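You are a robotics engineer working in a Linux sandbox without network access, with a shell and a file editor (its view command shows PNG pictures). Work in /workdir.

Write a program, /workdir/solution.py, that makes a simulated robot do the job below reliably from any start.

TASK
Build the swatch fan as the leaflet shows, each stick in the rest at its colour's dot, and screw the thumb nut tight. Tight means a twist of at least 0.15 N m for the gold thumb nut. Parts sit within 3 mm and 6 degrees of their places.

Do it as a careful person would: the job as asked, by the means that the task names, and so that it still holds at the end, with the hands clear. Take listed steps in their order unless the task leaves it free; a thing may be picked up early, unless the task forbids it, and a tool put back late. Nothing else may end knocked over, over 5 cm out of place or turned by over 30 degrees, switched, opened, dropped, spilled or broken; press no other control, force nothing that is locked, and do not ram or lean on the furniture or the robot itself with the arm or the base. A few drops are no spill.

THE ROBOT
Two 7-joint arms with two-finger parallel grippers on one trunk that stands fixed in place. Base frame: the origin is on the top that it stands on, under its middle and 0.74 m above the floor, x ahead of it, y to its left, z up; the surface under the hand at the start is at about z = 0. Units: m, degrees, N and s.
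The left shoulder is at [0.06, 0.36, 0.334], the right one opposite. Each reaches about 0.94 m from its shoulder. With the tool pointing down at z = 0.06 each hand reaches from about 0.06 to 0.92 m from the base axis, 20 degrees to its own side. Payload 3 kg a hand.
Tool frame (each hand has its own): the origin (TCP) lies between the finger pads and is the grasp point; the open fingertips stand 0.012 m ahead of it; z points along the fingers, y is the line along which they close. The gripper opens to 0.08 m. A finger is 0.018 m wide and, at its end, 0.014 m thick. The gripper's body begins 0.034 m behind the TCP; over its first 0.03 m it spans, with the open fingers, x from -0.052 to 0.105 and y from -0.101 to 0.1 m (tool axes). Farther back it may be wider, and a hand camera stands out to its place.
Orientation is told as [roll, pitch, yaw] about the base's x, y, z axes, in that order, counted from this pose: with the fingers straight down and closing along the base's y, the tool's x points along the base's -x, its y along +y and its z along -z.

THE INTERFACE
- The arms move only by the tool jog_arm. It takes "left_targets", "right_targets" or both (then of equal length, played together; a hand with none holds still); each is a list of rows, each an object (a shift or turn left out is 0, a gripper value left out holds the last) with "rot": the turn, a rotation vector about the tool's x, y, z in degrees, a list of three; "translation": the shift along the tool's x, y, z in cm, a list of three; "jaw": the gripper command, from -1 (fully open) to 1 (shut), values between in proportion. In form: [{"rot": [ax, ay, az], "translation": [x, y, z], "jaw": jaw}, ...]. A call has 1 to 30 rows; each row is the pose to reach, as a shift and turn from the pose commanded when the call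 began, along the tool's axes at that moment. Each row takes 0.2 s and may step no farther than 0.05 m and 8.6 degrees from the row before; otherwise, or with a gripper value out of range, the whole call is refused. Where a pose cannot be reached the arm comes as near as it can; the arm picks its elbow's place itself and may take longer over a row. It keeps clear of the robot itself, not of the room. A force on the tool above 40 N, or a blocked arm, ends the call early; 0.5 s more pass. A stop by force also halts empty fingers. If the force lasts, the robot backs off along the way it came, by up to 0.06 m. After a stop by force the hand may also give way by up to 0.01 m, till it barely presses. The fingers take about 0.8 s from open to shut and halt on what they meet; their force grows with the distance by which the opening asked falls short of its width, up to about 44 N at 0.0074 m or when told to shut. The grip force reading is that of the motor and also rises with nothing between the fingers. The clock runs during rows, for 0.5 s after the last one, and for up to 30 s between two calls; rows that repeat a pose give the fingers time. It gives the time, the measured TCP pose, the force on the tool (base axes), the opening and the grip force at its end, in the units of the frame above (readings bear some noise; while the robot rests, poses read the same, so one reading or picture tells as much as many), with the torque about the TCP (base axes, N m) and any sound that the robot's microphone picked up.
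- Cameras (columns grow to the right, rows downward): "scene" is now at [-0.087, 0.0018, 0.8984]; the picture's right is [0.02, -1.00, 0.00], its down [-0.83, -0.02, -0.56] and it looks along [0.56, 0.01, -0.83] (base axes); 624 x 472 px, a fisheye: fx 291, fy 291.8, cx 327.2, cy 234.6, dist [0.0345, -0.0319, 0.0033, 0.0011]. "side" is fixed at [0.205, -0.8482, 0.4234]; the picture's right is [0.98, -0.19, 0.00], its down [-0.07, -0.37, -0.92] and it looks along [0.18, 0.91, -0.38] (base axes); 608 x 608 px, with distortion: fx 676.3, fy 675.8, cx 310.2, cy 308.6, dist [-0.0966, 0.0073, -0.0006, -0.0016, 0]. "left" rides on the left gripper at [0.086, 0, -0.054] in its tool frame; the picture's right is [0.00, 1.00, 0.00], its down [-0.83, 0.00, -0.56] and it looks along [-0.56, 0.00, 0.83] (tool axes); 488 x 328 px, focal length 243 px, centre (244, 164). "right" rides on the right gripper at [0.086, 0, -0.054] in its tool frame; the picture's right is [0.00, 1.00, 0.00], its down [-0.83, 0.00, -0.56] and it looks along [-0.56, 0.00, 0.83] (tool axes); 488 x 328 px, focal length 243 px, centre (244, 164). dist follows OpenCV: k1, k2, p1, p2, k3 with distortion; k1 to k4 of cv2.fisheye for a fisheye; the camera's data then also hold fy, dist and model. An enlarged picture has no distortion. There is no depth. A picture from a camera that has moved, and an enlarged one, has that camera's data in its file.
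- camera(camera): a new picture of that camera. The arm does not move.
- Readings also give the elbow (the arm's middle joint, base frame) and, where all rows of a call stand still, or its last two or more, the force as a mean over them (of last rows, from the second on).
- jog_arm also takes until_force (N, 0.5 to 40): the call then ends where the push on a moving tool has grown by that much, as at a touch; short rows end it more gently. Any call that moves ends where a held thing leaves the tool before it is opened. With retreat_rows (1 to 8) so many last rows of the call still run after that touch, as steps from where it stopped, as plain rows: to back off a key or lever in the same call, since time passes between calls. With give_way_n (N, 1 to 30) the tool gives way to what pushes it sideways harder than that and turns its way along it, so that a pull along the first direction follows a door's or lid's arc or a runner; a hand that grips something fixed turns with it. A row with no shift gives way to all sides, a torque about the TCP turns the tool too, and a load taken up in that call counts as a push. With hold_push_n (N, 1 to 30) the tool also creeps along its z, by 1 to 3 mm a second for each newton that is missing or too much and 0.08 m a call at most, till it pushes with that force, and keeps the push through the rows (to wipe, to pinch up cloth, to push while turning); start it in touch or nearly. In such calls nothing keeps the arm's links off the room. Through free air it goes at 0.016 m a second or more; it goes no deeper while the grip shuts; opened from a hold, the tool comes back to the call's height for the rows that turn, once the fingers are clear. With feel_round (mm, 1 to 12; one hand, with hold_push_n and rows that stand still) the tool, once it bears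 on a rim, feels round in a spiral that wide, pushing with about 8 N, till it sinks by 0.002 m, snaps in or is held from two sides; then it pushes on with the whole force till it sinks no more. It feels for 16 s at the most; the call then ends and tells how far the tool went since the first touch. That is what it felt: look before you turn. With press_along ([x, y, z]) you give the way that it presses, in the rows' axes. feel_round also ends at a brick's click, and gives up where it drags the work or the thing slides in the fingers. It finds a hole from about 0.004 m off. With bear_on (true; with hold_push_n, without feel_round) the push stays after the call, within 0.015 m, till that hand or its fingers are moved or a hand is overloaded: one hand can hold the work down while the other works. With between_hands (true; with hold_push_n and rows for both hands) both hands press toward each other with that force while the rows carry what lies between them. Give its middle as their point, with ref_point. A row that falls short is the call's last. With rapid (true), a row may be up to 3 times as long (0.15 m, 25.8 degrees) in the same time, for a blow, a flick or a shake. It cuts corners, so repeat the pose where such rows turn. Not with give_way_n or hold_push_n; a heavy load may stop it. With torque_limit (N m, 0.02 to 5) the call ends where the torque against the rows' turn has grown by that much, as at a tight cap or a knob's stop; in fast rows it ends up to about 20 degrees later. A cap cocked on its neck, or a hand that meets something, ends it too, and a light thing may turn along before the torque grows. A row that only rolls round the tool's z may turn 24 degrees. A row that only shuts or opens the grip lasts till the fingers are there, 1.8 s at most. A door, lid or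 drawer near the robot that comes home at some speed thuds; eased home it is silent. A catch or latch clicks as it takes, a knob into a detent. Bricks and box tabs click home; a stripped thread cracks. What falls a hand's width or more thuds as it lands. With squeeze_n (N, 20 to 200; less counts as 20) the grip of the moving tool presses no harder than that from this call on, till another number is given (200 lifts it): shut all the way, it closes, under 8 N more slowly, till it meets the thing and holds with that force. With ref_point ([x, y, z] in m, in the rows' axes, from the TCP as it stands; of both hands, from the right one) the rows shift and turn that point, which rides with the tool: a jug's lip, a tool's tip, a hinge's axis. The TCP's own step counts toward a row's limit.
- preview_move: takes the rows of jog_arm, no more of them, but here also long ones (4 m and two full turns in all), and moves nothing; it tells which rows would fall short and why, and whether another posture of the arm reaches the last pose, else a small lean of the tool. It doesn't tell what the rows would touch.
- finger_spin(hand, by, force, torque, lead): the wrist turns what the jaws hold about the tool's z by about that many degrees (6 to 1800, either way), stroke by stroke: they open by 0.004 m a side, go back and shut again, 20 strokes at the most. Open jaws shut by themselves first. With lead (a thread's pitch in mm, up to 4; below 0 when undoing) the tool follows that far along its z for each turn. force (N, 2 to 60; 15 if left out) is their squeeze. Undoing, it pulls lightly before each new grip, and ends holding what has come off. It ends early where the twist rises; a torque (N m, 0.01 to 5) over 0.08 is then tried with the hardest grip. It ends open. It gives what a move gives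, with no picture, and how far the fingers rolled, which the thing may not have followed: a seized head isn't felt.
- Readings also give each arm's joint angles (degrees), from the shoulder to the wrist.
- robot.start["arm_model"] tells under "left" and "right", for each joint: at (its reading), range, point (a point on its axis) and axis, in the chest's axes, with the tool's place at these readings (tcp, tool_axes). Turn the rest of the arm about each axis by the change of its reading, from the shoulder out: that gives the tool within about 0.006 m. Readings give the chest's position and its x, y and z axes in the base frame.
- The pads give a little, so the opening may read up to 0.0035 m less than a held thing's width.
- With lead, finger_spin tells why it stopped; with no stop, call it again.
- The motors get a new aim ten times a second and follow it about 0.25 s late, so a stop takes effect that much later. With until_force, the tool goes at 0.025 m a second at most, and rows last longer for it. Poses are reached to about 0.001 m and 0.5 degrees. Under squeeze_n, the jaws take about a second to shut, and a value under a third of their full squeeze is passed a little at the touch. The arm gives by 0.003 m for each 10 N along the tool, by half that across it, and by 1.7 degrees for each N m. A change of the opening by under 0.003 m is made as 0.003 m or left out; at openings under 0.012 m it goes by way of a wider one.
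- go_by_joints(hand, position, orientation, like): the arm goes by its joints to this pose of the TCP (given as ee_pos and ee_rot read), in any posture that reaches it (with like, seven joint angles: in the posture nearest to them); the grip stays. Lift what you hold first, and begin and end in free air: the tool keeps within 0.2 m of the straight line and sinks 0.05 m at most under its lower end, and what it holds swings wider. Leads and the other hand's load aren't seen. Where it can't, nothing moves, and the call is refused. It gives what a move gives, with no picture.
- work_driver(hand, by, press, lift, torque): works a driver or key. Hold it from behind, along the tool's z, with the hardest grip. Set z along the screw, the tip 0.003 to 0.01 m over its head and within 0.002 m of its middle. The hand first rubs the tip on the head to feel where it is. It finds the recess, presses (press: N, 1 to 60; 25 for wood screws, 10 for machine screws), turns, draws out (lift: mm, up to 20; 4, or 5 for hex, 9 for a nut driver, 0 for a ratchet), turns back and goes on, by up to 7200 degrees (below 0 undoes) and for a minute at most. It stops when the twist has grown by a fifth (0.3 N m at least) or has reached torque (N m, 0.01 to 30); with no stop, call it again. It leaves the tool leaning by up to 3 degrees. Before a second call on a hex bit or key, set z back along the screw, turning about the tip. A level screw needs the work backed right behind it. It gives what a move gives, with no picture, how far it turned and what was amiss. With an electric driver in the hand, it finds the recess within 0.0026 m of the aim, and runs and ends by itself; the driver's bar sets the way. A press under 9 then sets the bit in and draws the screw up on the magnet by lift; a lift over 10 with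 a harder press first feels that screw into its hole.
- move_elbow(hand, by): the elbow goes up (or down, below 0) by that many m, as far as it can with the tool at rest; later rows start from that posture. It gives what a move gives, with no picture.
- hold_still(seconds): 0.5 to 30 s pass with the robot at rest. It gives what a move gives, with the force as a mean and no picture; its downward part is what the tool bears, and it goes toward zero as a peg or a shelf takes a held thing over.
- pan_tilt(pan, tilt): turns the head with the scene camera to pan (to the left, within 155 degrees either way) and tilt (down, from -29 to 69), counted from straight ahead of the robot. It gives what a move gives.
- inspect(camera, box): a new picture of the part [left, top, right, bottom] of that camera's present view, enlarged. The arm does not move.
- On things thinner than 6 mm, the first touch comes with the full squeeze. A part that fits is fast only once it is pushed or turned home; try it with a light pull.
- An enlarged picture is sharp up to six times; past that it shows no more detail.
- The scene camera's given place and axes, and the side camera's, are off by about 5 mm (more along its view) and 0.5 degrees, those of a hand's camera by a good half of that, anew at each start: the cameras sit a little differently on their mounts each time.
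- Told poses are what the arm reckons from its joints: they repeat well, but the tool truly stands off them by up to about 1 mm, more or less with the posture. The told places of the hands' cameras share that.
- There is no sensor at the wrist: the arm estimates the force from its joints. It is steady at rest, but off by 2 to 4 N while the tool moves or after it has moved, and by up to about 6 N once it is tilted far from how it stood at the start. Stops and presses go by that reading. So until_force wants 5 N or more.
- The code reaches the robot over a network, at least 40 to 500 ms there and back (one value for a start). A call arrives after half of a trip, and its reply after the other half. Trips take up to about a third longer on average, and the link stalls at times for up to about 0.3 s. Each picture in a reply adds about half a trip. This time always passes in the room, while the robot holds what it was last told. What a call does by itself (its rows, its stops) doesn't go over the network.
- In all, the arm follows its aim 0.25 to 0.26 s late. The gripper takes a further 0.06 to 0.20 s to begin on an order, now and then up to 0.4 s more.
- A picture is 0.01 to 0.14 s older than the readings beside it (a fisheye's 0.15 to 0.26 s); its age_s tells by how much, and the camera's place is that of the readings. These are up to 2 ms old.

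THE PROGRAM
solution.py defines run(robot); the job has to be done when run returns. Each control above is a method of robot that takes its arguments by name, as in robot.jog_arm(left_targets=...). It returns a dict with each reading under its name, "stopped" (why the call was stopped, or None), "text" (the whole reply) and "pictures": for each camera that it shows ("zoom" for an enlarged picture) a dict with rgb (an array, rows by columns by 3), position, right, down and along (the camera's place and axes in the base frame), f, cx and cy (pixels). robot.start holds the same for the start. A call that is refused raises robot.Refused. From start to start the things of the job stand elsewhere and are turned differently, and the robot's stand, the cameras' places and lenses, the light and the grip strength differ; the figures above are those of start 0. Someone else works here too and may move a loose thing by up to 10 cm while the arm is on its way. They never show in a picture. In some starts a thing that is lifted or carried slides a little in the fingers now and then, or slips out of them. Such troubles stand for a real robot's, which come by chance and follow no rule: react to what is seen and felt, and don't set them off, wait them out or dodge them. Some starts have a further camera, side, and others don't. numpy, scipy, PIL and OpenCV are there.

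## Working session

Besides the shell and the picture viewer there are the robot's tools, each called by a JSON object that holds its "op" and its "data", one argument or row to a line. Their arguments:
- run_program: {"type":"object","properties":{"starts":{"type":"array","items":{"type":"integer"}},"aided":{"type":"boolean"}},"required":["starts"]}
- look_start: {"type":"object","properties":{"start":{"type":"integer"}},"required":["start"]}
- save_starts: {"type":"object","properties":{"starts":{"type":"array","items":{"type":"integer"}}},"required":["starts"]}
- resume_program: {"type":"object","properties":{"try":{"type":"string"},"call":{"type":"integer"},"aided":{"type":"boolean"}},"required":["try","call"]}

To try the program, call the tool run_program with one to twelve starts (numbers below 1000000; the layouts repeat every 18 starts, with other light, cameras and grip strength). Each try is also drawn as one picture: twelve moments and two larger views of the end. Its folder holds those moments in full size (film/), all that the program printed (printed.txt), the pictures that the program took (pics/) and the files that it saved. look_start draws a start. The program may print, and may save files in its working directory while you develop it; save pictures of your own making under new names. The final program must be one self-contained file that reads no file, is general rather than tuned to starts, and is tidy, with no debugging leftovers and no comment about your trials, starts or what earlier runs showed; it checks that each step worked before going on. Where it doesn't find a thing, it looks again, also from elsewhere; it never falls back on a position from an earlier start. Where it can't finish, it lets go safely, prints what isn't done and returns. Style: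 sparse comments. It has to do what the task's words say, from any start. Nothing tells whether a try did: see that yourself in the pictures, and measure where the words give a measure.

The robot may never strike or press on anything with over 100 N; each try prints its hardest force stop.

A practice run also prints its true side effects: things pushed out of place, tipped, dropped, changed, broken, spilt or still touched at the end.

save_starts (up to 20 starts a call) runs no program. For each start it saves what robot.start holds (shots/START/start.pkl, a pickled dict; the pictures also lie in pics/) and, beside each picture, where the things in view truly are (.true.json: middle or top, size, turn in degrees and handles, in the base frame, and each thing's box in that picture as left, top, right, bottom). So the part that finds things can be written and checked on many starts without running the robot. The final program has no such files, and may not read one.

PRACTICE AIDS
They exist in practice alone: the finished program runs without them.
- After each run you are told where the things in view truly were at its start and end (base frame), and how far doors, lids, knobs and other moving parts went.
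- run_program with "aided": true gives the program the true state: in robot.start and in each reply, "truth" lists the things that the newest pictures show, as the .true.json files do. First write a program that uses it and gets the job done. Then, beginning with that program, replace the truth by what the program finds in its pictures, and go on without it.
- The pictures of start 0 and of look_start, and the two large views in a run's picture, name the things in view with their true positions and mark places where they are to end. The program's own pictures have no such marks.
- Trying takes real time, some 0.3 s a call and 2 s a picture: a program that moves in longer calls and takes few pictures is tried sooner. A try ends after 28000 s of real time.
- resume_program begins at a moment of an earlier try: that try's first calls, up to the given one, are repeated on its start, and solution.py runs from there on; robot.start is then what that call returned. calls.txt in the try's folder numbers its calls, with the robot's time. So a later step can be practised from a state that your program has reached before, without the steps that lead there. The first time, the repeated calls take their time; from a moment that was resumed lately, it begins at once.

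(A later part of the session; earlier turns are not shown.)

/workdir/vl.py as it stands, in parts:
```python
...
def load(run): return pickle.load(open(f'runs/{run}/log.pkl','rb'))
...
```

```bash
cd /workdir && cat dev.py && cat exp1.py && cat sheet.py && cat vl.py
```

```text
# ================================================================ dev harness
import pickle, traceback
np.set_printoptions(precision=2, suppress=True, linewidth=170)
LOG = []
ARM_MODEL = {'left': {'at': [25.87, 15.21, 4.44, 101.84, -1.31, 63.01, 30.79], 'range': [[-164.0, 164.0], [-99.0, 99.0], [-164.0, 164.0], [6.0, 174.0], [-164.0, 164.0], [-33.0, 179.0], [-209.0, 119.0]], 'point': [[0.06, 0.36, 0.0], [0.06, 0.36, 0.0], [0.1346, 0.3238, 0.305], [0.2032, 0.2834, 0.2834], [0.5304, 0.091, 0.1825], [0.5304, 0.091, 0.1825], [0.606, 0.046, 0.0755]], 'axis': [[0.0, 0.0, -1.0], [0.4363, 0.8998, 0.0], [-0.2361, 0.1145, -0.965], [0.5023, 0.8645, -0.0203], [-0.7657, 0.4556, 0.454], [0.5113, 0.8594, 0.0001], [0.0002, -0.0002, 1.0]], 'slides': [False, False, False, False, False, False, False], 'tcp': [0.606, 0.046, -0.0245], 'tool_axes': [[-1.0, -0.0006, 0.0002], [-0.0006, 1.0, 0.0002], [-0.0002, 0.0002, -1.0]]}, 'right': {'at': [-1.0, -40.21, -1.16, 156.46, -0.99, 63.82, -1.47], 'range': [[-164.0, 164.0], [-99.0, 99.0], [-164.0, 164.0], [6.0, 174.0], [-164.0, 164.0], [-33.0, 179.0], [-209.0, 119.0]], 'point': [[0.06, -0.36, 0.0], [0.06, -0.36, 0.0], [-0.144, -0.3564, 0.2414], [-0.081, -0.3592, 0.2946], [0.2997, -0.3705, 0.1987], [0.2997, -0.3705, 0.1987], [0.3875, -0.373, 0.0916]], 'axis': [[0.0, 0.0, 1.0], [0.0174, 0.9998, 0.0], [-0.6454, 0.0113, 0.7637], [0.0329, 0.9994, 0.0131], [0.8965, -0.0237, -0.4424], [0.0253, 0.9997, -0.0024], [-0.0014, -0.0023, -1.0]], 'slides': [False, False, False, False, False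, False, False], 'tcp': [0.3874, -0.3732, -0.0084], 'tool_axes': [[-1.0, -0.0004, 0.0014], [-0.0004, 1.0, -0.0023], [-0.0014, -0.0023, -1.0]]}}
class Spy:
    def __init__(s, r): s._r = r; s.start = {'arm_model': ARM_MODEL, **r.start}; s.Refused = r.Refused; s.n = 0
    def __getattr__(s, name):
        f = getattr(s._r, name)
        def call(**kw):
            s.n += 1
            try: r = f(**kw)
            except s.Refused as e:
                print('  #', s.n, name, 'REFUSED', str(e)[:200]); raise
            h = kw.get('hand') or next((k[:-8] for k in kw if k.endswith('_targets')), None)
            if h and (VERBOSE and name!='go_by_joints' or r['stopped'] or name == 'finger_spin'):
                print('  #', s.n, name, h, r['t'], r[h+'_ee_pos'], r[h+'_ee_rot'], r[h+'_joint angles'] if name=='go_by_joints' else '', 'F', r[h+'_force'], r[h+'_opening'], r[h+'_grasp_force'], r['stopped'])
            if name == 'finger_spin' or 'sound' in r['text'].lower() or 'heard' in r['text'].lower(): print('     TEXT', ' | '.join(l for l in r['text'].split('\n') if not l.startswith(('left_','right_','chest','head','t:')))[:600])
            return r
        return call
VERBOSE = True
def trace(owner, name, show):
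    f = owner[name] if isinstance(owner, dict) else getattr(owner, name)
    def g(*a, **k):
        r = f(*a, **k); show(r, *a); return r
    owner.__setitem__(name, g) if isinstance(owner, dict) else setattr(owner, name, g)
P = lambda T: None if T is None else parts_of(T)
def keep(view, tag, **k):
    LOG.append(dict(tag=tag, n=SPY.n, told=view.told, camera=view.camera, f=view.f, middle=view.middle, rgb=view.rgb.astype(np.uint8), hand=getattr(view,'hand',None), last_row=view.last_row, **k))
trace(Job, 'see_stand', lambda r, j, v, *a: (print('   stand', SPY.n, P(r)), keep(v, 'stand', T=r, seated=j.seated)))
trace(Job, 'see_stick', lambda r, j, v, *a: (print('   stick', SPY.n, P(r)), keep(v, 'stick', T=r)))
trace(Job, 'held_stick', lambda r, j, v, *a: (print('   held', SPY.n, P(j.held)), keep(v, 'held', T=r)))
trace(globals(), 'find_post_tip', lambda r, v, g: keep(v, 'tip', guess=g, r=r))
trace(globals(), 'camera_correction', lambda r, *a: print('   calib', P(r[0]), P(r[1]), r[2]))
trace(Job, 'survey', lambda r, j: print('   survey', {k: P(T)[:4].round() for k, T in j.places.items()}))
trace(Job, 'see_nut', lambda r, j, *v: print('   nut', SPY.n, P(r)[:3], 'in hand', P(inv(v[-1].hand) @ r)[:3]))
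trace(Arm, 'look', lambda v, a, *r: keep(v, 'look'))
_run = run
def run(robot):
    global SPY
    SPY = Spy(robot)
    try: _run(SPY)
    except Exception: print(traceback.format_exc())
    pickle.dump(LOG, open('log.pkl', 'wb'))
def _run(robot):
    global VERBOSE; VERBOSE=False
    j=Job(robot); j.seated=7; arm=j.arms[0]
    arm.correction=pose(-1.11,1.4,1.79,-0.09,0.03,0.02); arm.calibrated=True
    j.places={'nut':pose(281,-369,22),'stand':pose(264.3,-45.7,0,6)}
    print(arm.joints)
    def raw(turn,down,n,settle=1,jaw=None,**kw):
        rows=[dict(rot=[0,0,turn*min(k,n)/n],translation=[0,0,down/10*min(k,n)/n],**({} if jaw is None else dict(jaw=jaw))) for k in range(1,n+1+settle)]
        r=arm.read(robot.jog_arm(left_targets=rows,**kw)); arm.aim=arm.pose
        print(SPY.n,r['t'],turn,P(arm.pose)[:4],'q7',arm.joints[6],'F',arm.force,'T',r['left_ft_torque'],arm.opening,r['left_grasp_force'],(r['stopped'] or '')[:90])
        return r
    def see():
        v=arm.look(); S=track_stand(v,j.places['stand'],7,(4,4,1,3,0,0))
        if S is not None: j.places['stand']=S
        v=arm.look(arm.pose[:3,3],4)
        N=track_nut([v],pose(*j.places['stand'][:2,3],see.z),(.5,.5,2,0,0,0),(3,2))
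        if N is not None: see.z=N[2,3]
        print('      stand',None if S is None else P(S)[:4],'nut',None if N is None else N[:3,3])
    see.z=65
    def tz(n=6): return np.array([robot.hold_still(seconds=.5)['left_ft_torque'][2] for _ in range(n)])
    def tr():
        T={t['name']:t for t in robot.camera(camera='left').get('truth',[])}
        print('       truth',[(n[:6],T[n]['centre'],T[n]['yaw']) for n in ('swatch stand','gold thumb nut','red display stick','orange display stick') if n in T])
    for k in range(22): raw(5,0,2,0); tr()
    raw(0,0,1,3,jaw=.15); print(tz()); tr()
import pickle,sys,numpy as np,cv2
run,out=sys.argv[1],sys.argv[2]; cols=int(sys.argv[3]); sel=sys.argv[4:]
L=pickle.load(open(f'runs/{run}/log.pkl','rb'))
def want(e):
    for s in sel:
        if s==e['tag']: return True
        if s[0].isdigit():
            a,*b=s.split('-'); b=b[0] if b else a
            if int(a)<=e['n']<=int(b): return True
seen=set();ims=[]
for e in sorted(L,key=lambda e:(e['n'],e['tag']=='look')):
    if want(e) and e['n'] not in seen:
        seen.add(e['n']); im=cv2.resize(e['rgb'],(488,328)).copy(); cv2.putText(im,f"{e['n']} {e['tag']}",(5,20),0,.6,(255,255,0),2); ims.append(im)
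while len(ims)%cols: ims.append(0*ims[0])
cv2.imwrite(out,np.vstack([np.hstack(ims[i:i+cols]) for i in range(0,len(ims),cols)])[...,::-1])
import pickle,numpy as np
from solution import *
def mk(e):
    t=e['told']; v=View(dict(right=t[:3,0],down=t[:3,1],along=t[:3,2],position=t[:3,3]/1000,f=e['f'],cx=e['middle'][0]+.5,cy=e['middle'][1]+.5,rgb=e['rgb']))
    v.camera=e['camera']; v.hand=e['hand']; v.last_row=e['last_row']; return v
def load(run): return pickle.load(open(f'runs/{run}/log.pkl','rb'))
def looks(run): return {e['n']:mk(e) for e in load(run) if e['tag']=='look'}
def draw(v,model,T,reach=1,scale=2):
    im=cv2.resize(v.rgb.astype(np.uint8),None,fx=scale,fy=scale).copy(); t=Trace(v,model,T,reach); ok=t.matched(T,.5)
    for p,q,o in zip(v.project(carry(T,t.points)),t.found,ok):
        cv2.circle(im,tuple(int(x) for x in (p+.5)*scale),2,(0,255,0) if o else (255,0,0),-1)
    return im[...,::-1]
np.set_printoptions(precision=2,suppress=True,linewidth=170)
```

View /workdir/start0/pics/000_scene.png

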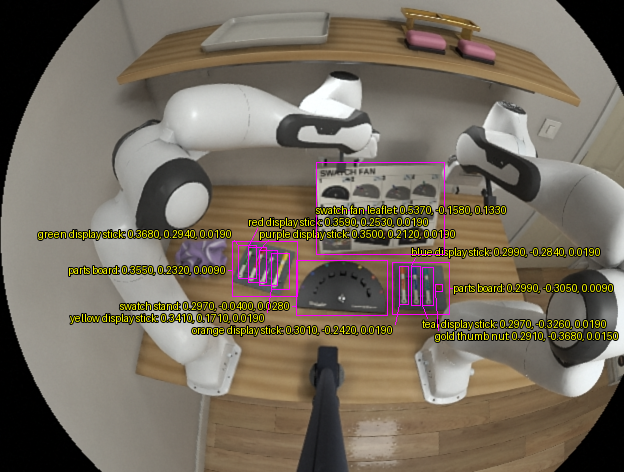

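```bash
cd /workdir && ls runs runs/007_start3 runs/007_start3/film; nproc; free -g; python3 - <<'E'
import json,glob
for s in range(18):
    f=sorted(glob.glob(f'shots/{s}/pics/*scene*.true.json'))
    T=json.load(open(f[0]))
    T=T if isinstance(T,list) else T.get('things',T)
    print(s,[(t['name'][:6],[round(1000*c) for c in t['centre'][:2]],round(t['yaw'])) for t in T if 'centre' in t and 'yaw' in t])
E
```

```text
runs:
002_start0
003_start0
004_start3
005_start3
006_start11
006_start13
006_start4
007_start3
008_start3
009_start3
010_start3
011_start3
012_start3
013_start3
014_start3
015_start3
016_start3
017_start3

runs/007_start3:
calls.txt
film
film.png
log.pkl
pics
printed.txt
solution.py

runs/007_start3/film:
00_0s.png
01_24s.png
02_42s.png
03_64s.png
04_86s.png
05_111s.png
06_131s.png
07_168s.png
08_209s.png
09_260s.png
10_308s.png
11_380s.png
2
               total        used        free      shared  buff/cache   available
Mem:               3           0           3           0           0           3
Swap:              0           0           0
0 [('swatch', [297, -40], -92), ('purple', [350, 212], -103), ('blue d', [299, -284], -92), ('teal d', [297, -326], -92), ('green ', [368, 294], -103), ('yellow', [341, 171], -103), ('orange', [301, -242], -92), ('red di', [359, 253], -103), ('gold t', [291, -368], 88), ('swatch', [537, -158], -83), ('parts ', [299, -305], -92), ('parts ', [355, 232], -103)]
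1 [('swatch', [246, 78], 4), ('purple', [303, 289], -101), ('blue d', [290, -189], -87), ('teal d', [293, -231], -87), ('green ', [319, 371], -101), ('yellow', [295, 247], -101), ('orange', [288, -147], -87), ('red di', [311, 330], -101), ('gold t', [291, -273], 93), ('swatch', [565, 79], -89), ('parts ', [308, 309], -101)]
2 [('swatch', [237, -49], 158), ('purple', [297, 199], -90), ('blue d', [309, -289], -90), ('teal d', [309, -331], -90), ('green ', [297, 283], -90), ('yellow', [298, 157], -90), ('orange', [309, -247], -90), ('red di', [297, 241], -90), ('gold t', [305, -373], 90), ('swatch', [530, 14], -86), ('parts ', [310, -310], -90)]
3 [('swatch', [316, -42], -84), ('purple', [324, 211], -93), ('blue d', [285, -303], -89), ('teal d', [286, -345], -89), ('green ', [328, 294], -93), ('yellow', [322, 169], -93), ('orange', [285, -261], -89), ('red di', [326, 252], -93), ('gold t', [275, -381], 102), ('swatch', [562, -161], -86), ('parts ', [286, -324], -89)]
4 [('swatch', [334, -50], -84), ('purple', [294, 216], -86), ('blue d', [308, -295], -92), ('teal d', [306, -337], -92), ('green ', [288, 300], -86), ('yellow', [297, 174], -86), ('orange', [310, -253], -92), ('red di', [291, 258], -86), ('gold t', [300, -379], 88), ('swatch', [573, -32], -89), ('parts ', [308, -316], -92)]
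5 [('swatch', [322, 115], -93), ('purple', [339, 358], -91), ('blue d', [299, -132], -89), ('teal d', [300, -174], -89), ('green ', [341, 442], -91), ('yellow', [338, 316], -91), ('orange', [299, -90], -89), ('red di', [340, 400], -91), ('gold t', [296, -216], 91), ('swatch', [546, 28], -93), ('parts ', [340, 379], -91), ('parts ', [300, -153], -89)]
6 [('swatch', [186, -2], -94), ('purple', [249, 240], -95), ('blue d', [275, -243], -94), ('teal d', [272, -285], -94), ('green ', [257, 324], -95), ('yellow', [245, 198], -95), ('orange', [278, -201], -94), ('red di', [253, 282], -95), ('gold t', [265, -326], 86), ('swatch', [527, 3], -91), ('parts ', [274, -264], -94)]
7 [('swatch', [274, 102], 104), ('purple', [319, 348], -89), ('blue d', [309, -139], -90), ('teal d', [309, -181], -90), ('green ', [317, 432], -89), ('yellow', [320, 307], -89), ('orange', [309, -97], -90), ('red di', [318, 390], -89), ('gold t', [305, -223], 90), ('swatch', [598, 115], -83), ('parts ', [319, 370], -89), ('parts ', [310, -160], -90)]
8 [('swatch', [319, 65], -85), ('purple', [309, 299], -90), ('blue d', [307, -203], -90), ('teal d', [308, -245], -90), ('green ', [309, 383], -90), ('yellow', [309, 257], -90), ('orange', [307, -161], -90), ('red di', [309, 341], -90), ('gold t', [261, -295], 104), ('swatch', [580, 119], -77), ('parts ', [310, 320], -90)]
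9 [('swatch', [228, 38], -14), ('purple', [310, 253], -92), ('blue d', [276, -247], -92), ('teal d', [274, -289], -92), ('green ', [313, 337], -92), ('yellow', [308, 211], -92), ('orange', [277, -205], -92), ('red di', [311, 295], -92), ('gold t', [268, -331], 88), ('swatch', [565, 33], -83), ('parts ', [276, -268], -92), ('parts ', [311, 274], -92)]
10 [('swatch', [229, 16], 9), ('purple', [253, 231], -93), ('blue d', [260, -236], -92), ('teal d', [258, -278], -92), ('green ', [258, 314], -93), ('yellow', [251, 189], -93), ('orange', [261, -194], -92), ('red di', [255, 272], -93), ('gold t', [230, -321], 44), ('swatch', [518, 33], -96), ('parts ', [260, -257], -92)]
11 [('swatch', [294, -46], -86), ('purple', [301, 213], -92), ('blue d', [305, -283], -87), ('teal d', [307, -325], -87), ('green ', [304, 297], -92), ('yellow', [300, 171], -92), ('orange', [303, -241], -87), ('red di', [303, 255], -92), ('gold t', [267, -370], -162), ('swatch', [573, -60], -75), ('parts ', [307, -304], -87), ('parts ', [303, 234], -92)]
12 [('swatch', [295, 3], -81), ('purple', [335, 256], -94), ('blue d', [275, -239], -91), ('teal d', [274, -281], -91), ('green ', [341, 340], -94), ('yellow', [332, 214], -94), ('orange', [276, -197], -91), ('red di', [338, 298], -94), ('gold t', [269, -322], 89), ('swatch', [569, 123], -83), ('parts ', [275, -260], -91), ('parts ', [337, 277], -94)]
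13 [('swatch', [326, -30], -90), ('purple', [315, 205], -87), ('blue d', [323, -288], -86), ('teal d', [326, -330], -86), ('green ', [311, 289], -87), ('yellow', [317, 163], -87), ('orange', [320, -246], -86), ('red di', [313, 247], -87), ('gold t', [325, -372], 94), ('swatch', [594, -104], -98), ('parts ', [325, -309], -86)]
14 [('swatch', [274, -47], -98), ('purple', [249, 210], -98), ('blue d', [241, -292], -86), ('teal d', [245, -334], -86), ('green ', [261, 293], -98), ('yellow', [243, 168], -98), ('orange', [238, -250], -86), ('red di', [255, 251], -98), ('gold t', [244, -376], 94), ('swatch', [540, -98], -80), ('parts ', [253, 231], -98), ('parts ', [244, -313], -86)]
15 [('swatch', [271, 3], -92), ('purple', [260, 260], -84), ('blue d', [267, -243], -91), ('teal d', [266, -285], -91), ('green ', [251, 343], -84), ('yellow', [264, 218], -84), ('orange', [268, -201], -91), ('red di', [255, 301], -84), ('gold t', [261, -327], 89), ('swatch', [548, 3], -85)]
16 [('swatch', [247, -62], 165), ('purple', [341, 202], -81), ('blue d', [307, -292], -97), ('teal d', [301, -334], -97), ('green ', [329, 285], -81), ('yellow', [348, 160], -81), ('orange', [312, -251], -97), ('red di', [335, 243], -81), ('gold t', [292, -375], 83), ('swatch', [550, -121], -89), ('parts ', [305, -313], -97)]
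17 [('swatch', [228, 6], -155), ('purple', [318, 249], -103), ('blue d', [280, -235], -88), ('teal d', [281, -277], -88), ('green ', [336, 331], -103), ('yellow', [309, 208], -103), ('orange', [278, -193], -88), ('red di', [327, 290], -103), ('gold t', [279, -319], 92), ('swatch', [580, 63], -81), ('parts ', [281, -256], -88)]
```

```bash
cd /workdir && for r in 013 014 015; do echo == $r; cut -c1-420 runs/${r}_start3/printed.txt | tail -22; done
```

```text
== 013
  # 7 go_by_joints REFUSED it found no way there; nothing moved
  # 8 jog_arm left 412.2 [0.2752, -0.3811, 0.1145] [-0.2, -0.1, 179.9]  F [0.4, 1.2, 1.1] 0.0152 0.0 None
  # 9 jog_arm left 414.0 [0.2753, -0.381, 0.1146] [-0.2, -0.1, 179.9]  F [0.4, 1.2, 1.2] 0.0382 0.1 None
  # 12 jog_arm left 418.2 [0.2307, -0.3807, 0.0844] [-0.1, 0.0, 179.9]  F [0.1, 0.2, 1.2] 0.0382 0.0 None
  # 15 jog_arm left 420.7 [0.2258, -0.4115, 0.0501] [-0.1, -0.1, 180.0]  F [-0.1, 0.5, 2.2] 0.0382 0.0 None
  # 18 jog_arm left 423.7 [0.2758, -0.3812, 0.0502] [-0.1, -0.1, 180.0]  F [-0.5, 1.0, -0.5] 0.0382 0.0 None
  # 21 jog_arm left 425.9 [0.2754, -0.3815, 0.0228] [-0.1, -0.1, 179.9]  F [-0.6, 0.0, 2.6] 0.0382 0.0 None
  # 24 jog_arm left 428.1 [0.2755, -0.3815, 0.023] [-0.1, -0.1, 179.9]  F [-0.6, -0.1, 2.6] 0.0238 33.1 None
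  # 26 jog_arm left 430.3 [0.2757, -0.3813, 0.0597] [-0.1, -0.1, 179.9]  F [-0.6, 1.0, 0.5] 0.0238 33.0 None
== 014
  # 24 jog_arm left 433.4 [0.2637, -0.0767, 0.0801] [-0.1, -0.1, -90.1]  F [-0.4, 0.1, 1.5] 0.0238 32.6 None
   stand 25 [264.23 -46.77  -0.61   5.95   0.     0.  ]
tip [0.1 1.2 0. ] 0.7124868313853611
  # 27 jog_arm left 438.3 [0.2645, -0.0458, 0.0759] [-0.1, -0.1, -90.1]  F [-0.8, -0.6, 1.5] 0.0238 32.8 None
   nut 28 [265.19 -45.83  75.47] in hand [ 0.53 -0.36 -0.44]
  # 29 jog_arm left 441.5 [0.2644, -0.0456, 0.0702] [-0.1, -0.1, -90.1]  F [-0.8, 0.2, 4.0] 0.0238 33.2 stopped in row 11 (left hand): the force on the tool changed by as much as was asked; the commanded pose now lies on the row's line, as far along as the tool got
   nut 30 [265.28 -46.14  69.1 ] in hand [ 1.14 -0.34 -0.81]
  # 31 finger_spin left 504.8 [0.2615, -0.0409, 0.0699] [-0.3, -0.4, 88.5]  F [-0.8, 0.1, 1.1] 0.0374 0.0 None
     TEXT fingers rolled: 1080.0 | strokes: 7
['stopped', 'text', 't', 'left_ee_pos', 'left_ee_rot', 'left_force', 'left_mean force', 'left_ft_torque', 'left_opening', 'left_grasp_force', 'left_joint angles', 'left_elbow', 'right_ee_pos', 'right_ee_rot', 'right_force', 'right_mean force', 'right_ft_torque', 'right_opening', 'right_grasp_force', 'right_joint angles', 'right_elbow', 'chest position', 'chest axes', 'head pan, tilt', 'fingers rolled', 'strokes', 'pi
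  # 34 finger_spin left 565.5 [0.2615, -0.0335, 0.0691] [-0.7, 0.0, 58.5]  F [-0.7, 0.0, 1.1] 0.0374 0.1 None
     TEXT fingers rolled: 930.0 | strokes: 6
['stopped', 'text', 't', 'left_ee_pos', 'left_ee_rot', 'left_force', 'left_mean force', 'left_ft_torque', 'left_opening', 'left_grasp_force', 'left_joint angles', 'left_elbow', 'right_ee_pos', 'right_ee_rot', 'right_force', 'right_mean force', 'right_ft_torque', 'right_opening', 'right_grasp_force', 'right_joint angles', 'right_elbow', 'chest position', 'chest axes', 'head pan, tilt', 'fingers rolled', 'strokes', 'pi
  # 37 finger_spin left 619.4 [0.2615, -0.0313, 0.0683] [-0.1, -0.1, -94.6]  F [-0.8, 1.2, 0.2] 0.0371 0.0 the twist at the wrist rose to the torque asked for
     TEXT fingers rolled: 389.0 | strokes: 6 | stopped: the twist at the wrist rose to the torque asked for
['stopped', 'text', 't', 'left_ee_pos', 'left_ee_rot', 'left_force', 'left_mean force', 'left_ft_torque', 'left_opening', 'left_grasp_force', 'left_joint angles', 'left_elbow', 'right_ee_pos', 'right_ee_rot', 'right_force', 'right_mean force', 'right_ft_torque', 'right_opening', 'right_grasp_force', 'right_joint angles', 'right_elbow', 'chest position', 'chest axes', 'head pan, tilt', 'fingers rolled', 'strokes', 'pi
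  # 40 finger_spin left 633.8 [0.261, -0.0307, 0.068] [-0.1, -0.1, -129.1]  F [-0.8, 1.3, 1.0] 0.0367 0.1 the twist at the wrist rose to the torque asked for
     TEXT fingers rolled: 29.0 | strokes: 2 | stopped: the twist at the wrist rose to the torque asked for
['stopped', 'text', 't', 'left_ee_pos', 'left_ee_rot', 'left_force', 'left_mean force', 'left_ft_torque', 'left_opening', 'left_grasp_force', 'left_joint angles', 'left_elbow', 'right_ee_pos', 'right_ee_rot', 'right_force', 'right_mean force', 'right_ft_torque', 'right_opening', 'right_grasp_force', 'right_joint angles', 'right_elbow', 'chest position', 'chest axes', 'head pan, tilt', 'fingers rolled', 'strokes', 'pi
  # 43 finger_spin left 674.8 [0.2624, -0.0302, 0.0691] [-0.2, 0.6, -36.7]  F [-1.1, -0.2, 1.9] 0.0371 0.1 the twist at the wrist rose to the torque asked for
     TEXT fingers rolled: 264.0 | strokes: 5 | stopped: the twist at the wrist rose to the torque asked for
['stopped', 'text', 't', 'left_ee_pos', 'left_ee_rot', 'left_force', 'left_mean force', 'left_ft_torque', 'left_opening', 'left_grasp_force', 'left_joint angles', 'left_elbow', 'right_ee_pos', 'right_ee_rot', 'right_force', 'right_mean force', 'right_ft_torque', 'right_opening', 'right_grasp_force', 'right_joint angles', 'right_elbow', 'chest position', 'chest axes', 'head pan, tilt', 'fingers rolled', 'strokes', 'pi
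== 015
5 449.0 50 [264.1 -46.4  70.1 120. ] q7 -156.8 F [ 0.3 -2.5  3.5] T [-0.25, 0.13, -0.1] 23.8 32.7 
6 451.3 0 [264.  -46.3  70.1 120.3] q7 -156.7 F [0.8 0.8 1.4] T [-0.19, 0.13, -0.13] 33.5 0.0 
      stand None nut None
9 455.1 -260 [264.5 -45.6  69.   20.1] q7 72.0 F [0.  1.4 1.4] T [-0.2, 0.04, -0.02] 33.5 0.0 
10 456.6 0 [264.5 -45.3  61.5  19.9] q7 71.0 F [-0.3  0.8  1.8] T [-0.26, -0.07, -0.11] 33.5 0.1 
11 458.3 0 [264.5 -45.5  61.6  19.9] q7 71.0 F [-0.2  0.3  2.2] T [-0.29, -0.07, -0.09] 24.2 32.6 
  # 12 jog_arm left 459.4 [0.2646, -0.0455, 0.0616] [0.2, 0.1, 17.4]  F [-0.1, 0.9, 2.4] 0.0242 32.7 stopped in row 2 (left hand): the torque grew by the amount asked; the commanded pose is now the measured one
12 459.4 240 [264.6 -45.5  61.6  17.4] q7 69.1 F [-0.1  0.9  2.4] T [-0.16, 0.06, 0.02] 24.2 32.7 stopped in row 2 (left hand): the torque grew by the amount asked; the commanded pose is n
      stand [264.08 -46.24  -0.78   5.84] nut None
15 461.6 3 [264.6 -45.6  61.6  14.5] q7 66.6 F [-0.4  1.3  1.9] T [-0.22, 0.01, -0.01] 24.2 32.9 
16 463.2 3 [264.6 -45.7  61.6  11.4] q7 64.0 F [-0.8  1.3  1.6] T [-0.29, -0.04, 0.0] 24.2 32.2 
17 464.9 3 [264.6 -45.7  61.6   8.2] q7 61.2 F [-0.6  1.1  2.9] T [-0.31, 0.02, 0.05] 24.2 33.0 
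18 466.6 3 [264.6 -45.8  61.6   5.3] q7 58.8 F [-1.5  1.4  2. ] T [-0.31, -0.05, 0.02] 24.2 33.1 
19 468.2 3 [264.5 -45.8  61.4   2.4] q7 56.3 F [-1.7  1.6  2.3] T [-0.34, -0.15, -0.01] 24.2 33.2 
20 469.9 3 [264.5 -45.8  61.4  -0.7] q7 53.7 F [-0.3  0.8  0.9] T [-0.27, -0.02, -0.06] 24.2 32.7 
21 471.6 3 [264.5 -45.9  61.4  -3.7] q7 51.1 F [-0.4  1.9  1.4] T [-0.32, -0.02, -0.1] 24.2 33.1 
22 473.3 3 [264.5 -46.   61.4  -7. ] q7 48.4 F [-0.2 -1.6  1.3] T [-0.22, -0.04, 0.0] 24.2 32.4 
23 475.0 3 [264.5 -46.   61.4  -9.7] q7 46.1 F [ 0.1 -2.1  1.8] T [-0.11, -0.05, -0.01] 24.2 32.8 
24 476.7 3 [264.5 -46.1  61.4 -12.8] q7 43.5 F [-1.  -2.5  1.1] T [-0.19, 0.02, 0.1] 24.2 33.2 
      stand [264.15 -46.28  -0.61   5.83] nut None
27 479.1 0 [264.3 -45.3  61.6 -12.8] q7 43.5 F [-0.6  0.3  0.3] T [-0.16, -0.02, 0.02] 33.9 0.1 
      stand [264.15 -46.44  -0.51   5.83] nut None
```

```bash
cd /workdir && for r in 016 017; do echo == $r; cut -c1-260 runs/${r}_start3/printed.txt | tail -50; done; tail -5 runs/016_start3/calls.txt | cut -c1-200
```

```text
== 016
      stand None nut [264.93 -45.68  60.45]
51 584.3 -200 [264.4 -45.5  59.9  30.2] q7 79.7 F [-1.1  0.3  0.6] T [-0.13, -0.04, 0.0] 33.5 0.0 
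53 587.3 0 [263.7 -45.4  60.3  30. ] q7 79.0 F [-1.4  1.4  0. ] T [0.03, -0.03, -0.02] 24.2 33.0 
54 593.9 200 [ 263.2  -45.4   59.7 -170.8] q7 -92.0 F [-4.5  2.2  0.3] T [-0.1, -0.1, 0.03] 24.2 33.1 
55 595.6 0 [ 264.2  -45.4   59.5 -170.3] q7 -91.7 F [-1.4  0.6 -0.4] T [-0.1, -0.07, -0.03] 33.9 0.1 
      stand None nut [264.96 -45.73  59.99]
58 599.1 -200 [263.7 -45.8  59.6  29.8] q7 78.8 F [0.  0.4 0.6] T [-0.14, -0.03, 0.06] 33.9 0.0 
60 602.0 0 [264.7 -45.5  60.5  30.2] q7 79.8 F [-0.1  0.5  0.2] T [-0.02, 0.05, 0.02] 24.2 32.7 
61 608.3 200 [ 263.1  -45.4   60.2 -170.4] q7 -92.8 F [-3.   1.4  1.5] T [-0.18, 0.09, -0.04] 24.2 33.4 
62 610.0 0 [ 264.4  -45.7   59.8 -169.9] q7 -92.5 F [-0.6  0.3  1.5] T [-0.15, 0.02, -0.1] 33.9 0.0 
      stand None nut [264.93 -45.59  59.03]
65 613.2 -200 [264.  -45.9  60.1  30.3] q7 80.8 F [0.3 0.7 0.5] T [-0.25, 0.21, 0.0] 33.9 0.0 
67 616.0 0 [264.3 -45.6  59.9  29.6] q7 79.5 F [-1.4  1.8  1.7] T [-0.1, -0.1, 0.05] 23.8 32.8 
68 621.8 200 [ 264.1  -45.7   59.3 -170.8] q7 -92.9 F [-3.7  0.9  1. ] T [-0.19, -0.05, -0.03] 23.8 33.4 
69 623.7 0 [ 264.4  -45.8   59.4 -170.3] q7 -92.5 F [-0.5  0.5  1.1] T [-0.16, 0.0, 0.03] 33.5 0.0 
      stand None nut [264.86 -45.74  58.24]
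72 627.0 -200 [264.7 -45.8  59.8  29.8] q7 79.0 F [ 0.1  0.1 -0.7] T [-0.14, -0.09, -0.04] 33.5 0.2 
74 629.7 0 [264.3 -45.7  59.7  29.6] q7 78.3 F [-1.6  0.7  0.2] T [-0.16, 0.0, -0.06] 24.2 33.1 
  # 75 jog_arm left 635.3 [0.2641, -0.0461, 0.0593] [-0.2, -0.2, -106.1]  F [0.2, -0.3, 0.2] 0.0238 33.4 stopped in row 18 (left hand): the torque grew by the amount asked; the commanded pose is now the measured one
75 635.3 200 [ 264.1  -46.1   59.3 -106.1] q7 -38.2 F [ 0.2 -0.3  0.2] T [-0.12, 0.01, -0.08] 23.8 33.4 stopped in row 18 (left hand): the torque grew by the amount asked; the commanded pose is 
      stand None nut [265.04 -45.54  58.01]
[-0.05 -0.09 -0.02 -0.04  0.04  0.06]
[{'name': 'swatch stand', 'centre': [0.317, -0.041, 0.028], 'size': [0.284, 0.178, 0.057], 'yaw': -85.0, 'tilt': 0, 'foot_top_z': [0.0, 0.057]}, {'name': 'gold thumb nut', 'centre': [0.264, -0.046, 0.052], 'size': [0.025, 0.025, 0.014], 'yaw': 34.0, 'tilt': 0,
85 644.5 2 [ 264.1  -46.    59.3 -107.6] q7 -39.1 F [-0.1  0.   1.4] T [-0.17, -0.06, 0.11] 23.8 32.7 
[0.03 0.04 0.01 0.   0.   0.02]
      stand None nut [265.15 -45.56  57.93]
94 653.5 2 [ 264.1  -46.    59.3 -109.4] q7 -40.9 F [-1.1 -0.8  1.1] T [-0.07, 0.02, 0.2] 23.8 33.0 
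[0.13 0.06 0.07 0.09 0.02 0.04]
      stand None nut [265.12 -45.65  58.18]
103 662.3 2 [ 264.1  -46.    59.3 -111.7] q7 -42.5 F [-0.7  0.2  1.4] T [-0.21, -0.03, 0.13] 23.8 33.4 
[0.06 0.02 0.   0.   0.   0.  ]
      stand None nut [265.38 -45.8   57.95]
112 671.2 2 [ 264.1  -46.    59.3 -113.4] q7 -43.9 F [-1.1  0.1  1.3] T [-0.08, -0.12, 0.21] 23.8 33.3 
[0.11 0.07 0.05 0.04 0.05 0.04]
      stand None nut [265.12 -45.76  58.2 ]
121 679.9 2 [ 264.1  -46.    59.3 -115.5] q7 -45.6 F [0.1 1.3 1.3] T [-0.18, -0.04, 0.17] 23.8 32.5 
[0.12 0.09 0.04 0.04 0.03 0.02]
      stand None nut [265.08 -45.91  57.88]
130 688.8 2 [ 264.1  -46.    59.3 -117.4] q7 -47.8 F [-1.2  0.6  0.4] T [-0.22, -0.1, 0.32] 23.8 33.4 
[0.16 0.17 0.12 0.14 0.13 0.11]
      stand None nut [265.25 -45.7   57.72]
139 697.5 2 [ 264.1  -46.    59.3 -119.4] q7 -49.5 F [-0.8  0.1  2.2] T [-0.12, 0.09, 0.3] 23.8 32.8 
[0.17 0.12 0.09 0.09 0.04 0.08]
      stand None nut [265.2  -45.82  58.06]
148 706.5 2 [ 264.1  -46.    59.3 -121.5] q7 -51.1 F [ 0.  -0.4  1.2] T [-0.12, -0.09, 0.25] 23.8 33.3 
[0.17 0.1  0.09 0.11 0.07 0.07]
      stand None nut [265.11 -45.74  58.01]
157 715.9 0 [ 264.1  -45.9   59.3 -121.8] q7 -51.4 F [ 0.  -0.4  1.2] T [-0.11, -0.05, -0.03] 33.9 0.1 
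[-0.04 -0.04 -0.03 -0.04 -0.03 -0.03]
      stand None nut [265.14 -45.67  58.1 ]
== 017
[ 54.7  18.    7.3 145.1  -6.6  17.2 -38.2]
3 637.0 5 [ 264.   -45.9   59.5 -110.5] q7 -41.9 F [-1.2 -0.7  1.6] T [-0.14, 0.11, 0.22] 23.8 32.8 
       truth [('swatch', [0.317, -0.041, 0.028], -85.0), ('gold t', [0.264, -0.046, 0.052], 30.0), ('red di', [0.284, -0.101, 0.044], -160.0), ('orange', [0.306, -0.087, 0.041], -135.0)]
5 638.4 5 [ 264.   -45.9   59.5 -115.5] q7 -46.1 F [-0.2 -0.9  1.4] T [0.05, -0.04, 0.23] 23.8 33.1 
       truth [('swatch', [0.317, -0.041, 0.028], -85.0), ('gold t', [0.264, -0.046, 0.052], 25.0), ('red di', [0.284, -0.101, 0.044], -160.0), ('orange', [0.306, -0.087, 0.041], -135.0)]
7 639.7 5 [ 264.1  -45.7   59.5 -120.4] q7 -50.1 F [-0.8  1.4  1.9] T [-0.19, -0.01, 0.23] 23.8 33.5 
       truth [('swatch', [0.317, -0.041, 0.028], -85.0), ('gold t', [0.264, -0.046, 0.052], 21.0), ('red di', [0.284, -0.101, 0.044], -160.0), ('orange', [0.306, -0.087, 0.041], -135.0)]
9 641.0 5 [ 263.9  -45.9   59.5 -125.6] q7 -54.4 F [0.1 1.3 1.8] T [-0.16, 0.04, 0.18] 24.2 33.3 
       truth [('swatch', [0.317, -0.041, 0.028], -85.0), ('gold t', [0.264, -0.046, 0.052], 21.0), ('red di', [0.284, -0.101, 0.044], -160.0), ('orange', [0.306, -0.087, 0.041], -135.0)]
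11 642.4 5 [ 263.9  -45.8   59.5 -130.8] q7 -58.7 F [-1.1 -0.3  1.4] T [-0.1, -0.07, 0.19] 24.2 32.6 
       truth [('swatch', [0.317, -0.041, 0.028], -85.0), ('gold t', [0.264, -0.046, 0.052], 21.0), ('red di', [0.284, -0.101, 0.044], -160.0), ('orange', [0.306, -0.088, 0.041], -135.0)]
13 643.7 5 [ 264.   -45.6   59.6 -135.9] q7 -63.0 F [-0.6  1.7  1.8] T [-0.28, 0.01, 0.12] 24.2 32.9 
       truth [('swatch', [0.317, -0.041, 0.028], -85.0), ('gold t', [0.264, -0.046, 0.052], 21.0), ('red di', [0.284, -0.101, 0.044], -160.0), ('orange', [0.306, -0.088, 0.041], -135.0)]
15 645.0 5 [ 263.9  -45.7   59.6 -141. ] q7 -67.9 F [-0.8  0.2 -0.3] T [-0.1, -0.03, 0.11] 23.8 32.9 
       truth [('swatch', [0.317, -0.041, 0.028], -85.0), ('gold t', [0.264, -0.046, 0.052], 21.0), ('red di', [0.284, -0.101, 0.044], -160.0), ('orange', [0.306, -0.087, 0.041], -135.0)]
17 646.4 5 [ 264.   -45.6   59.6 -145.5] q7 -71.7 F [0.1 0.4 0.8] T [-0.24, 0.07, 0.16] 23.8 32.6 
       truth [('swatch', [0.317, -0.041, 0.028], -85.0), ('gold t', [0.264, -0.046, 0.052], 21.0), ('red di', [0.284, -0.101, 0.044], -160.0), ('orange', [0.306, -0.088, 0.041], -135.0)]
19 647.7 5 [ 264.   -45.6   59.6 -150.5] q7 -75.8 F [-0.3  0.2  0. ] T [-0.1, 0.07, 0.32] 23.8 32.9 
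       truth [('swatch', [0.317, -0.041, 0.028], -85.0), ('gold t', [0.264, -0.046, 0.052], 19.0), ('red di', [0.284, -0.101, 0.044], -161.0), ('orange', [0.306, -0.088, 0.041], -135.0)]
21 649.0 5 [ 264.4  -45.4   59.6 -155.6] q7 -80.0 F [-0.3  0.7  1.7] T [-0.08, -0.12, 0.27] 24.2 32.8 
       truth [('swatch', [0.317, -0.041, 0.028], -85.0), ('gold t', [0.264, -0.046, 0.052], 18.0), ('red di', [0.284, -0.101, 0.044], -161.0), ('orange', [0.306, -0.088, 0.041], -135.0)]
23 650.3 5 [ 263.9  -45.6   59.6 -160.7] q7 -84.2 F [-1.9  0.9  2.5] T [-0.05, -0.04, 0.14] 24.2 33.5 
       truth [('swatch', [0.317, -0.041, 0.028], -85.0), ('gold t', [0.264, -0.046, 0.052], 18.0), ('red di', [0.284, -0.101, 0.044], -161.0), ('orange', [0.306, -0.088, 0.041], -135.0)]
25 651.6 5 [ 264.5  -45.7   59.6 -165.5] q7 -88.4 F [-0.2  0.   1.8] T [-0.12, -0.02, 0.24] 24.2 32.8 
       truth [('swatch', [0.317, -0.041, 0.028], -85.0), ('gold t', [0.264, -0.046, 0.052], 18.0), ('red di', [0.284, -0.101, 0.044], -161.0), ('orange', [0.306, -0.088, 0.041], -135.0)]
27 653.1 5 [ 264.   -45.8   59.6 -170.7] q7 -92.6 F [-0.6 -0.4  1.7] T [-0.17, 0.01, 0.16] 23.8 32.8 
       truth [('swatch', [0.317, -0.041, 0.028], -85.0), ('gold t', [0.264, -0.046, 0.052], 18.0), ('red di', [0.284, -0.101, 0.044], -161.0), ('orange', [0.306, -0.088, 0.041], -135.0)]
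29 654.4 5 [ 264.2  -45.8   59.7 -175.6] q7 -96.7 F [-0.2  0.3  1.9] T [-0.2, -0.03, 0.06] 23.8 33.1 
       truth [('swatch', [0.317, -0.041, 0.028], -85.0), ('gold t', [0.264, -0.046, 0.052], 18.0), ('red di', [0.284, -0.101, 0.044], -161.0), ('orange', [0.306, -0.087, 0.041], -135.0)]
31 655.8 5 [264.4 -45.8  59.7 179.8] q7 -100.6 F [0.3 0.2 1.2] T [-0.14, 0.01, 0.39] 23.8 33.0 
       truth [('swatch', [0.317, -0.041, 0.028], -85.0), ('gold t', [0.264, -0.046, 0.052], 18.0), ('red di', [0.284, -0.101, 0.044], -161.0), ('orange', [0.306, -0.088, 0.041], -135.0)]
33 657.2 5 [264.1 -45.8  59.7 174.6] q7 -105.1 F [ 0.   0.3 -0.2] T [-0.1, 0.1, 0.39] 23.8 33.0 
       truth [('swatch', [0.317, -0.041, 0.028], -85.0), ('gold t', [0.264, -0.046, 0.052], 17.0), ('red di', [0.284, -0.101, 0.044], -161.0), ('orange', [0.306, -0.088, 0.041], -135.0)]
35 658.5 5 [264.4 -45.9  59.7 169.6] q7 -109.3 F [-0.5  0.   1.5] T [-0.08, -0.08, 0.22] 24.2 33.3 
       truth [('swatch', [0.317, -0.041, 0.028], -85.0), ('gold t', [0.264, -0.046, 0.052], 17.0), ('red di', [0.284, -0.101, 0.044], -161.0), ('orange', [0.306, -0.088, 0.041], -135.0)]
37 659.8 5 [264.4 -45.9  59.7 164.3] q7 -113.7 F [-1.1  1.7  2.4] T [-0.22, -0.08, 0.16] 24.2 32.4 
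       truth [('swatch', [0.317, -0.041, 0.028], -85.0), ('gold t', [0.264, -0.046, 0.052], 17.0), ('red di', [0.284, -0.101, 0.044], -161.0), ('orange', [0.306, -0.087, 0.041], -135.0)]
39 661.1 5 [264.4 -45.9  59.7 159.1] q7 -120.2 F [-0.9 -0.2  0.5] T [-0.19, -0.05, 0.04] 23.8 32.6 
       truth [('swatch', [0.317, -0.041, 0.028], -85.0), ('gold t', [0.264, -0.046, 0.052], 17.0), ('red di', [0.284, -0.101, 0.044], -161.0), ('orange', [0.306, -0.087, 0.041], -135.0)]
41 662.5 5 [264.3 -46.   59.7 154.1] q7 -124.3 F [-0.1  0.6  0.9] T [-0.15, -0.08, 0.13] 23.8 33.0 
       truth [('swatch', [0.317, -0.041, 0.028], -85.0), ('gold t', [0.264, -0.046, 0.052], 17.0), ('red di', [0.284, -0.101, 0.044], -161.0), ('orange', [0.306, -0.087, 0.041], -135.0)]
43 663.9 5 [264.5 -46.1  59.7 149.8] q7 -127.9 F [-0.5  0.1  1.6] T [0.05, -0.1, 0.22] 23.8 33.4 
       truth [('swatch', [0.317, -0.041, 0.028], -85.0), ('gold t', [0.264, -0.046, 0.052], 17.0), ('red di', [0.284, -0.101, 0.044], -161.0), ('orange', [0.306, -0.087, 0.041], -135.0)]
45 665.2 5 [264.4 -46.1  59.7 144.8] q7 -132.1 F [-0.8  0.3  0.1] T [-0.19, -0.05, 0.44] 23.8 32.9 
       truth [('swatch', [0.317, -0.041, 0.028], -85.0), ('gold t', [0.264, -0.046, 0.052], 16.0), ('red di', [0.284, -0.101, 0.044], -161.0), ('orange', [0.306, -0.087, 0.041], -135.0)]
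47 667.1 0 [264.4 -46.1  59.7 144.1] q7 -132.5 F [-1.2  1.9  0.1] T [-0.3, -0.04, 0.05] 33.9 0.0 
[0.05 0.05 0.05 0.05 0.05 0.05]
       truth [('swatch', [0.317, -0.041, 0.028], -85.0), ('gold t', [0.264, -0.046, 0.052], 16.0), ('red di', [0.284, -0.101, 0.044], -161.0), ('orange', [0.306, -0.087, 0.041], -135.0)]
500 720.5 s hold_still
501 721.7 s hold_still
502 722.8 s hold_still
503 723.0 s camera
504 723.3 s inspect
```

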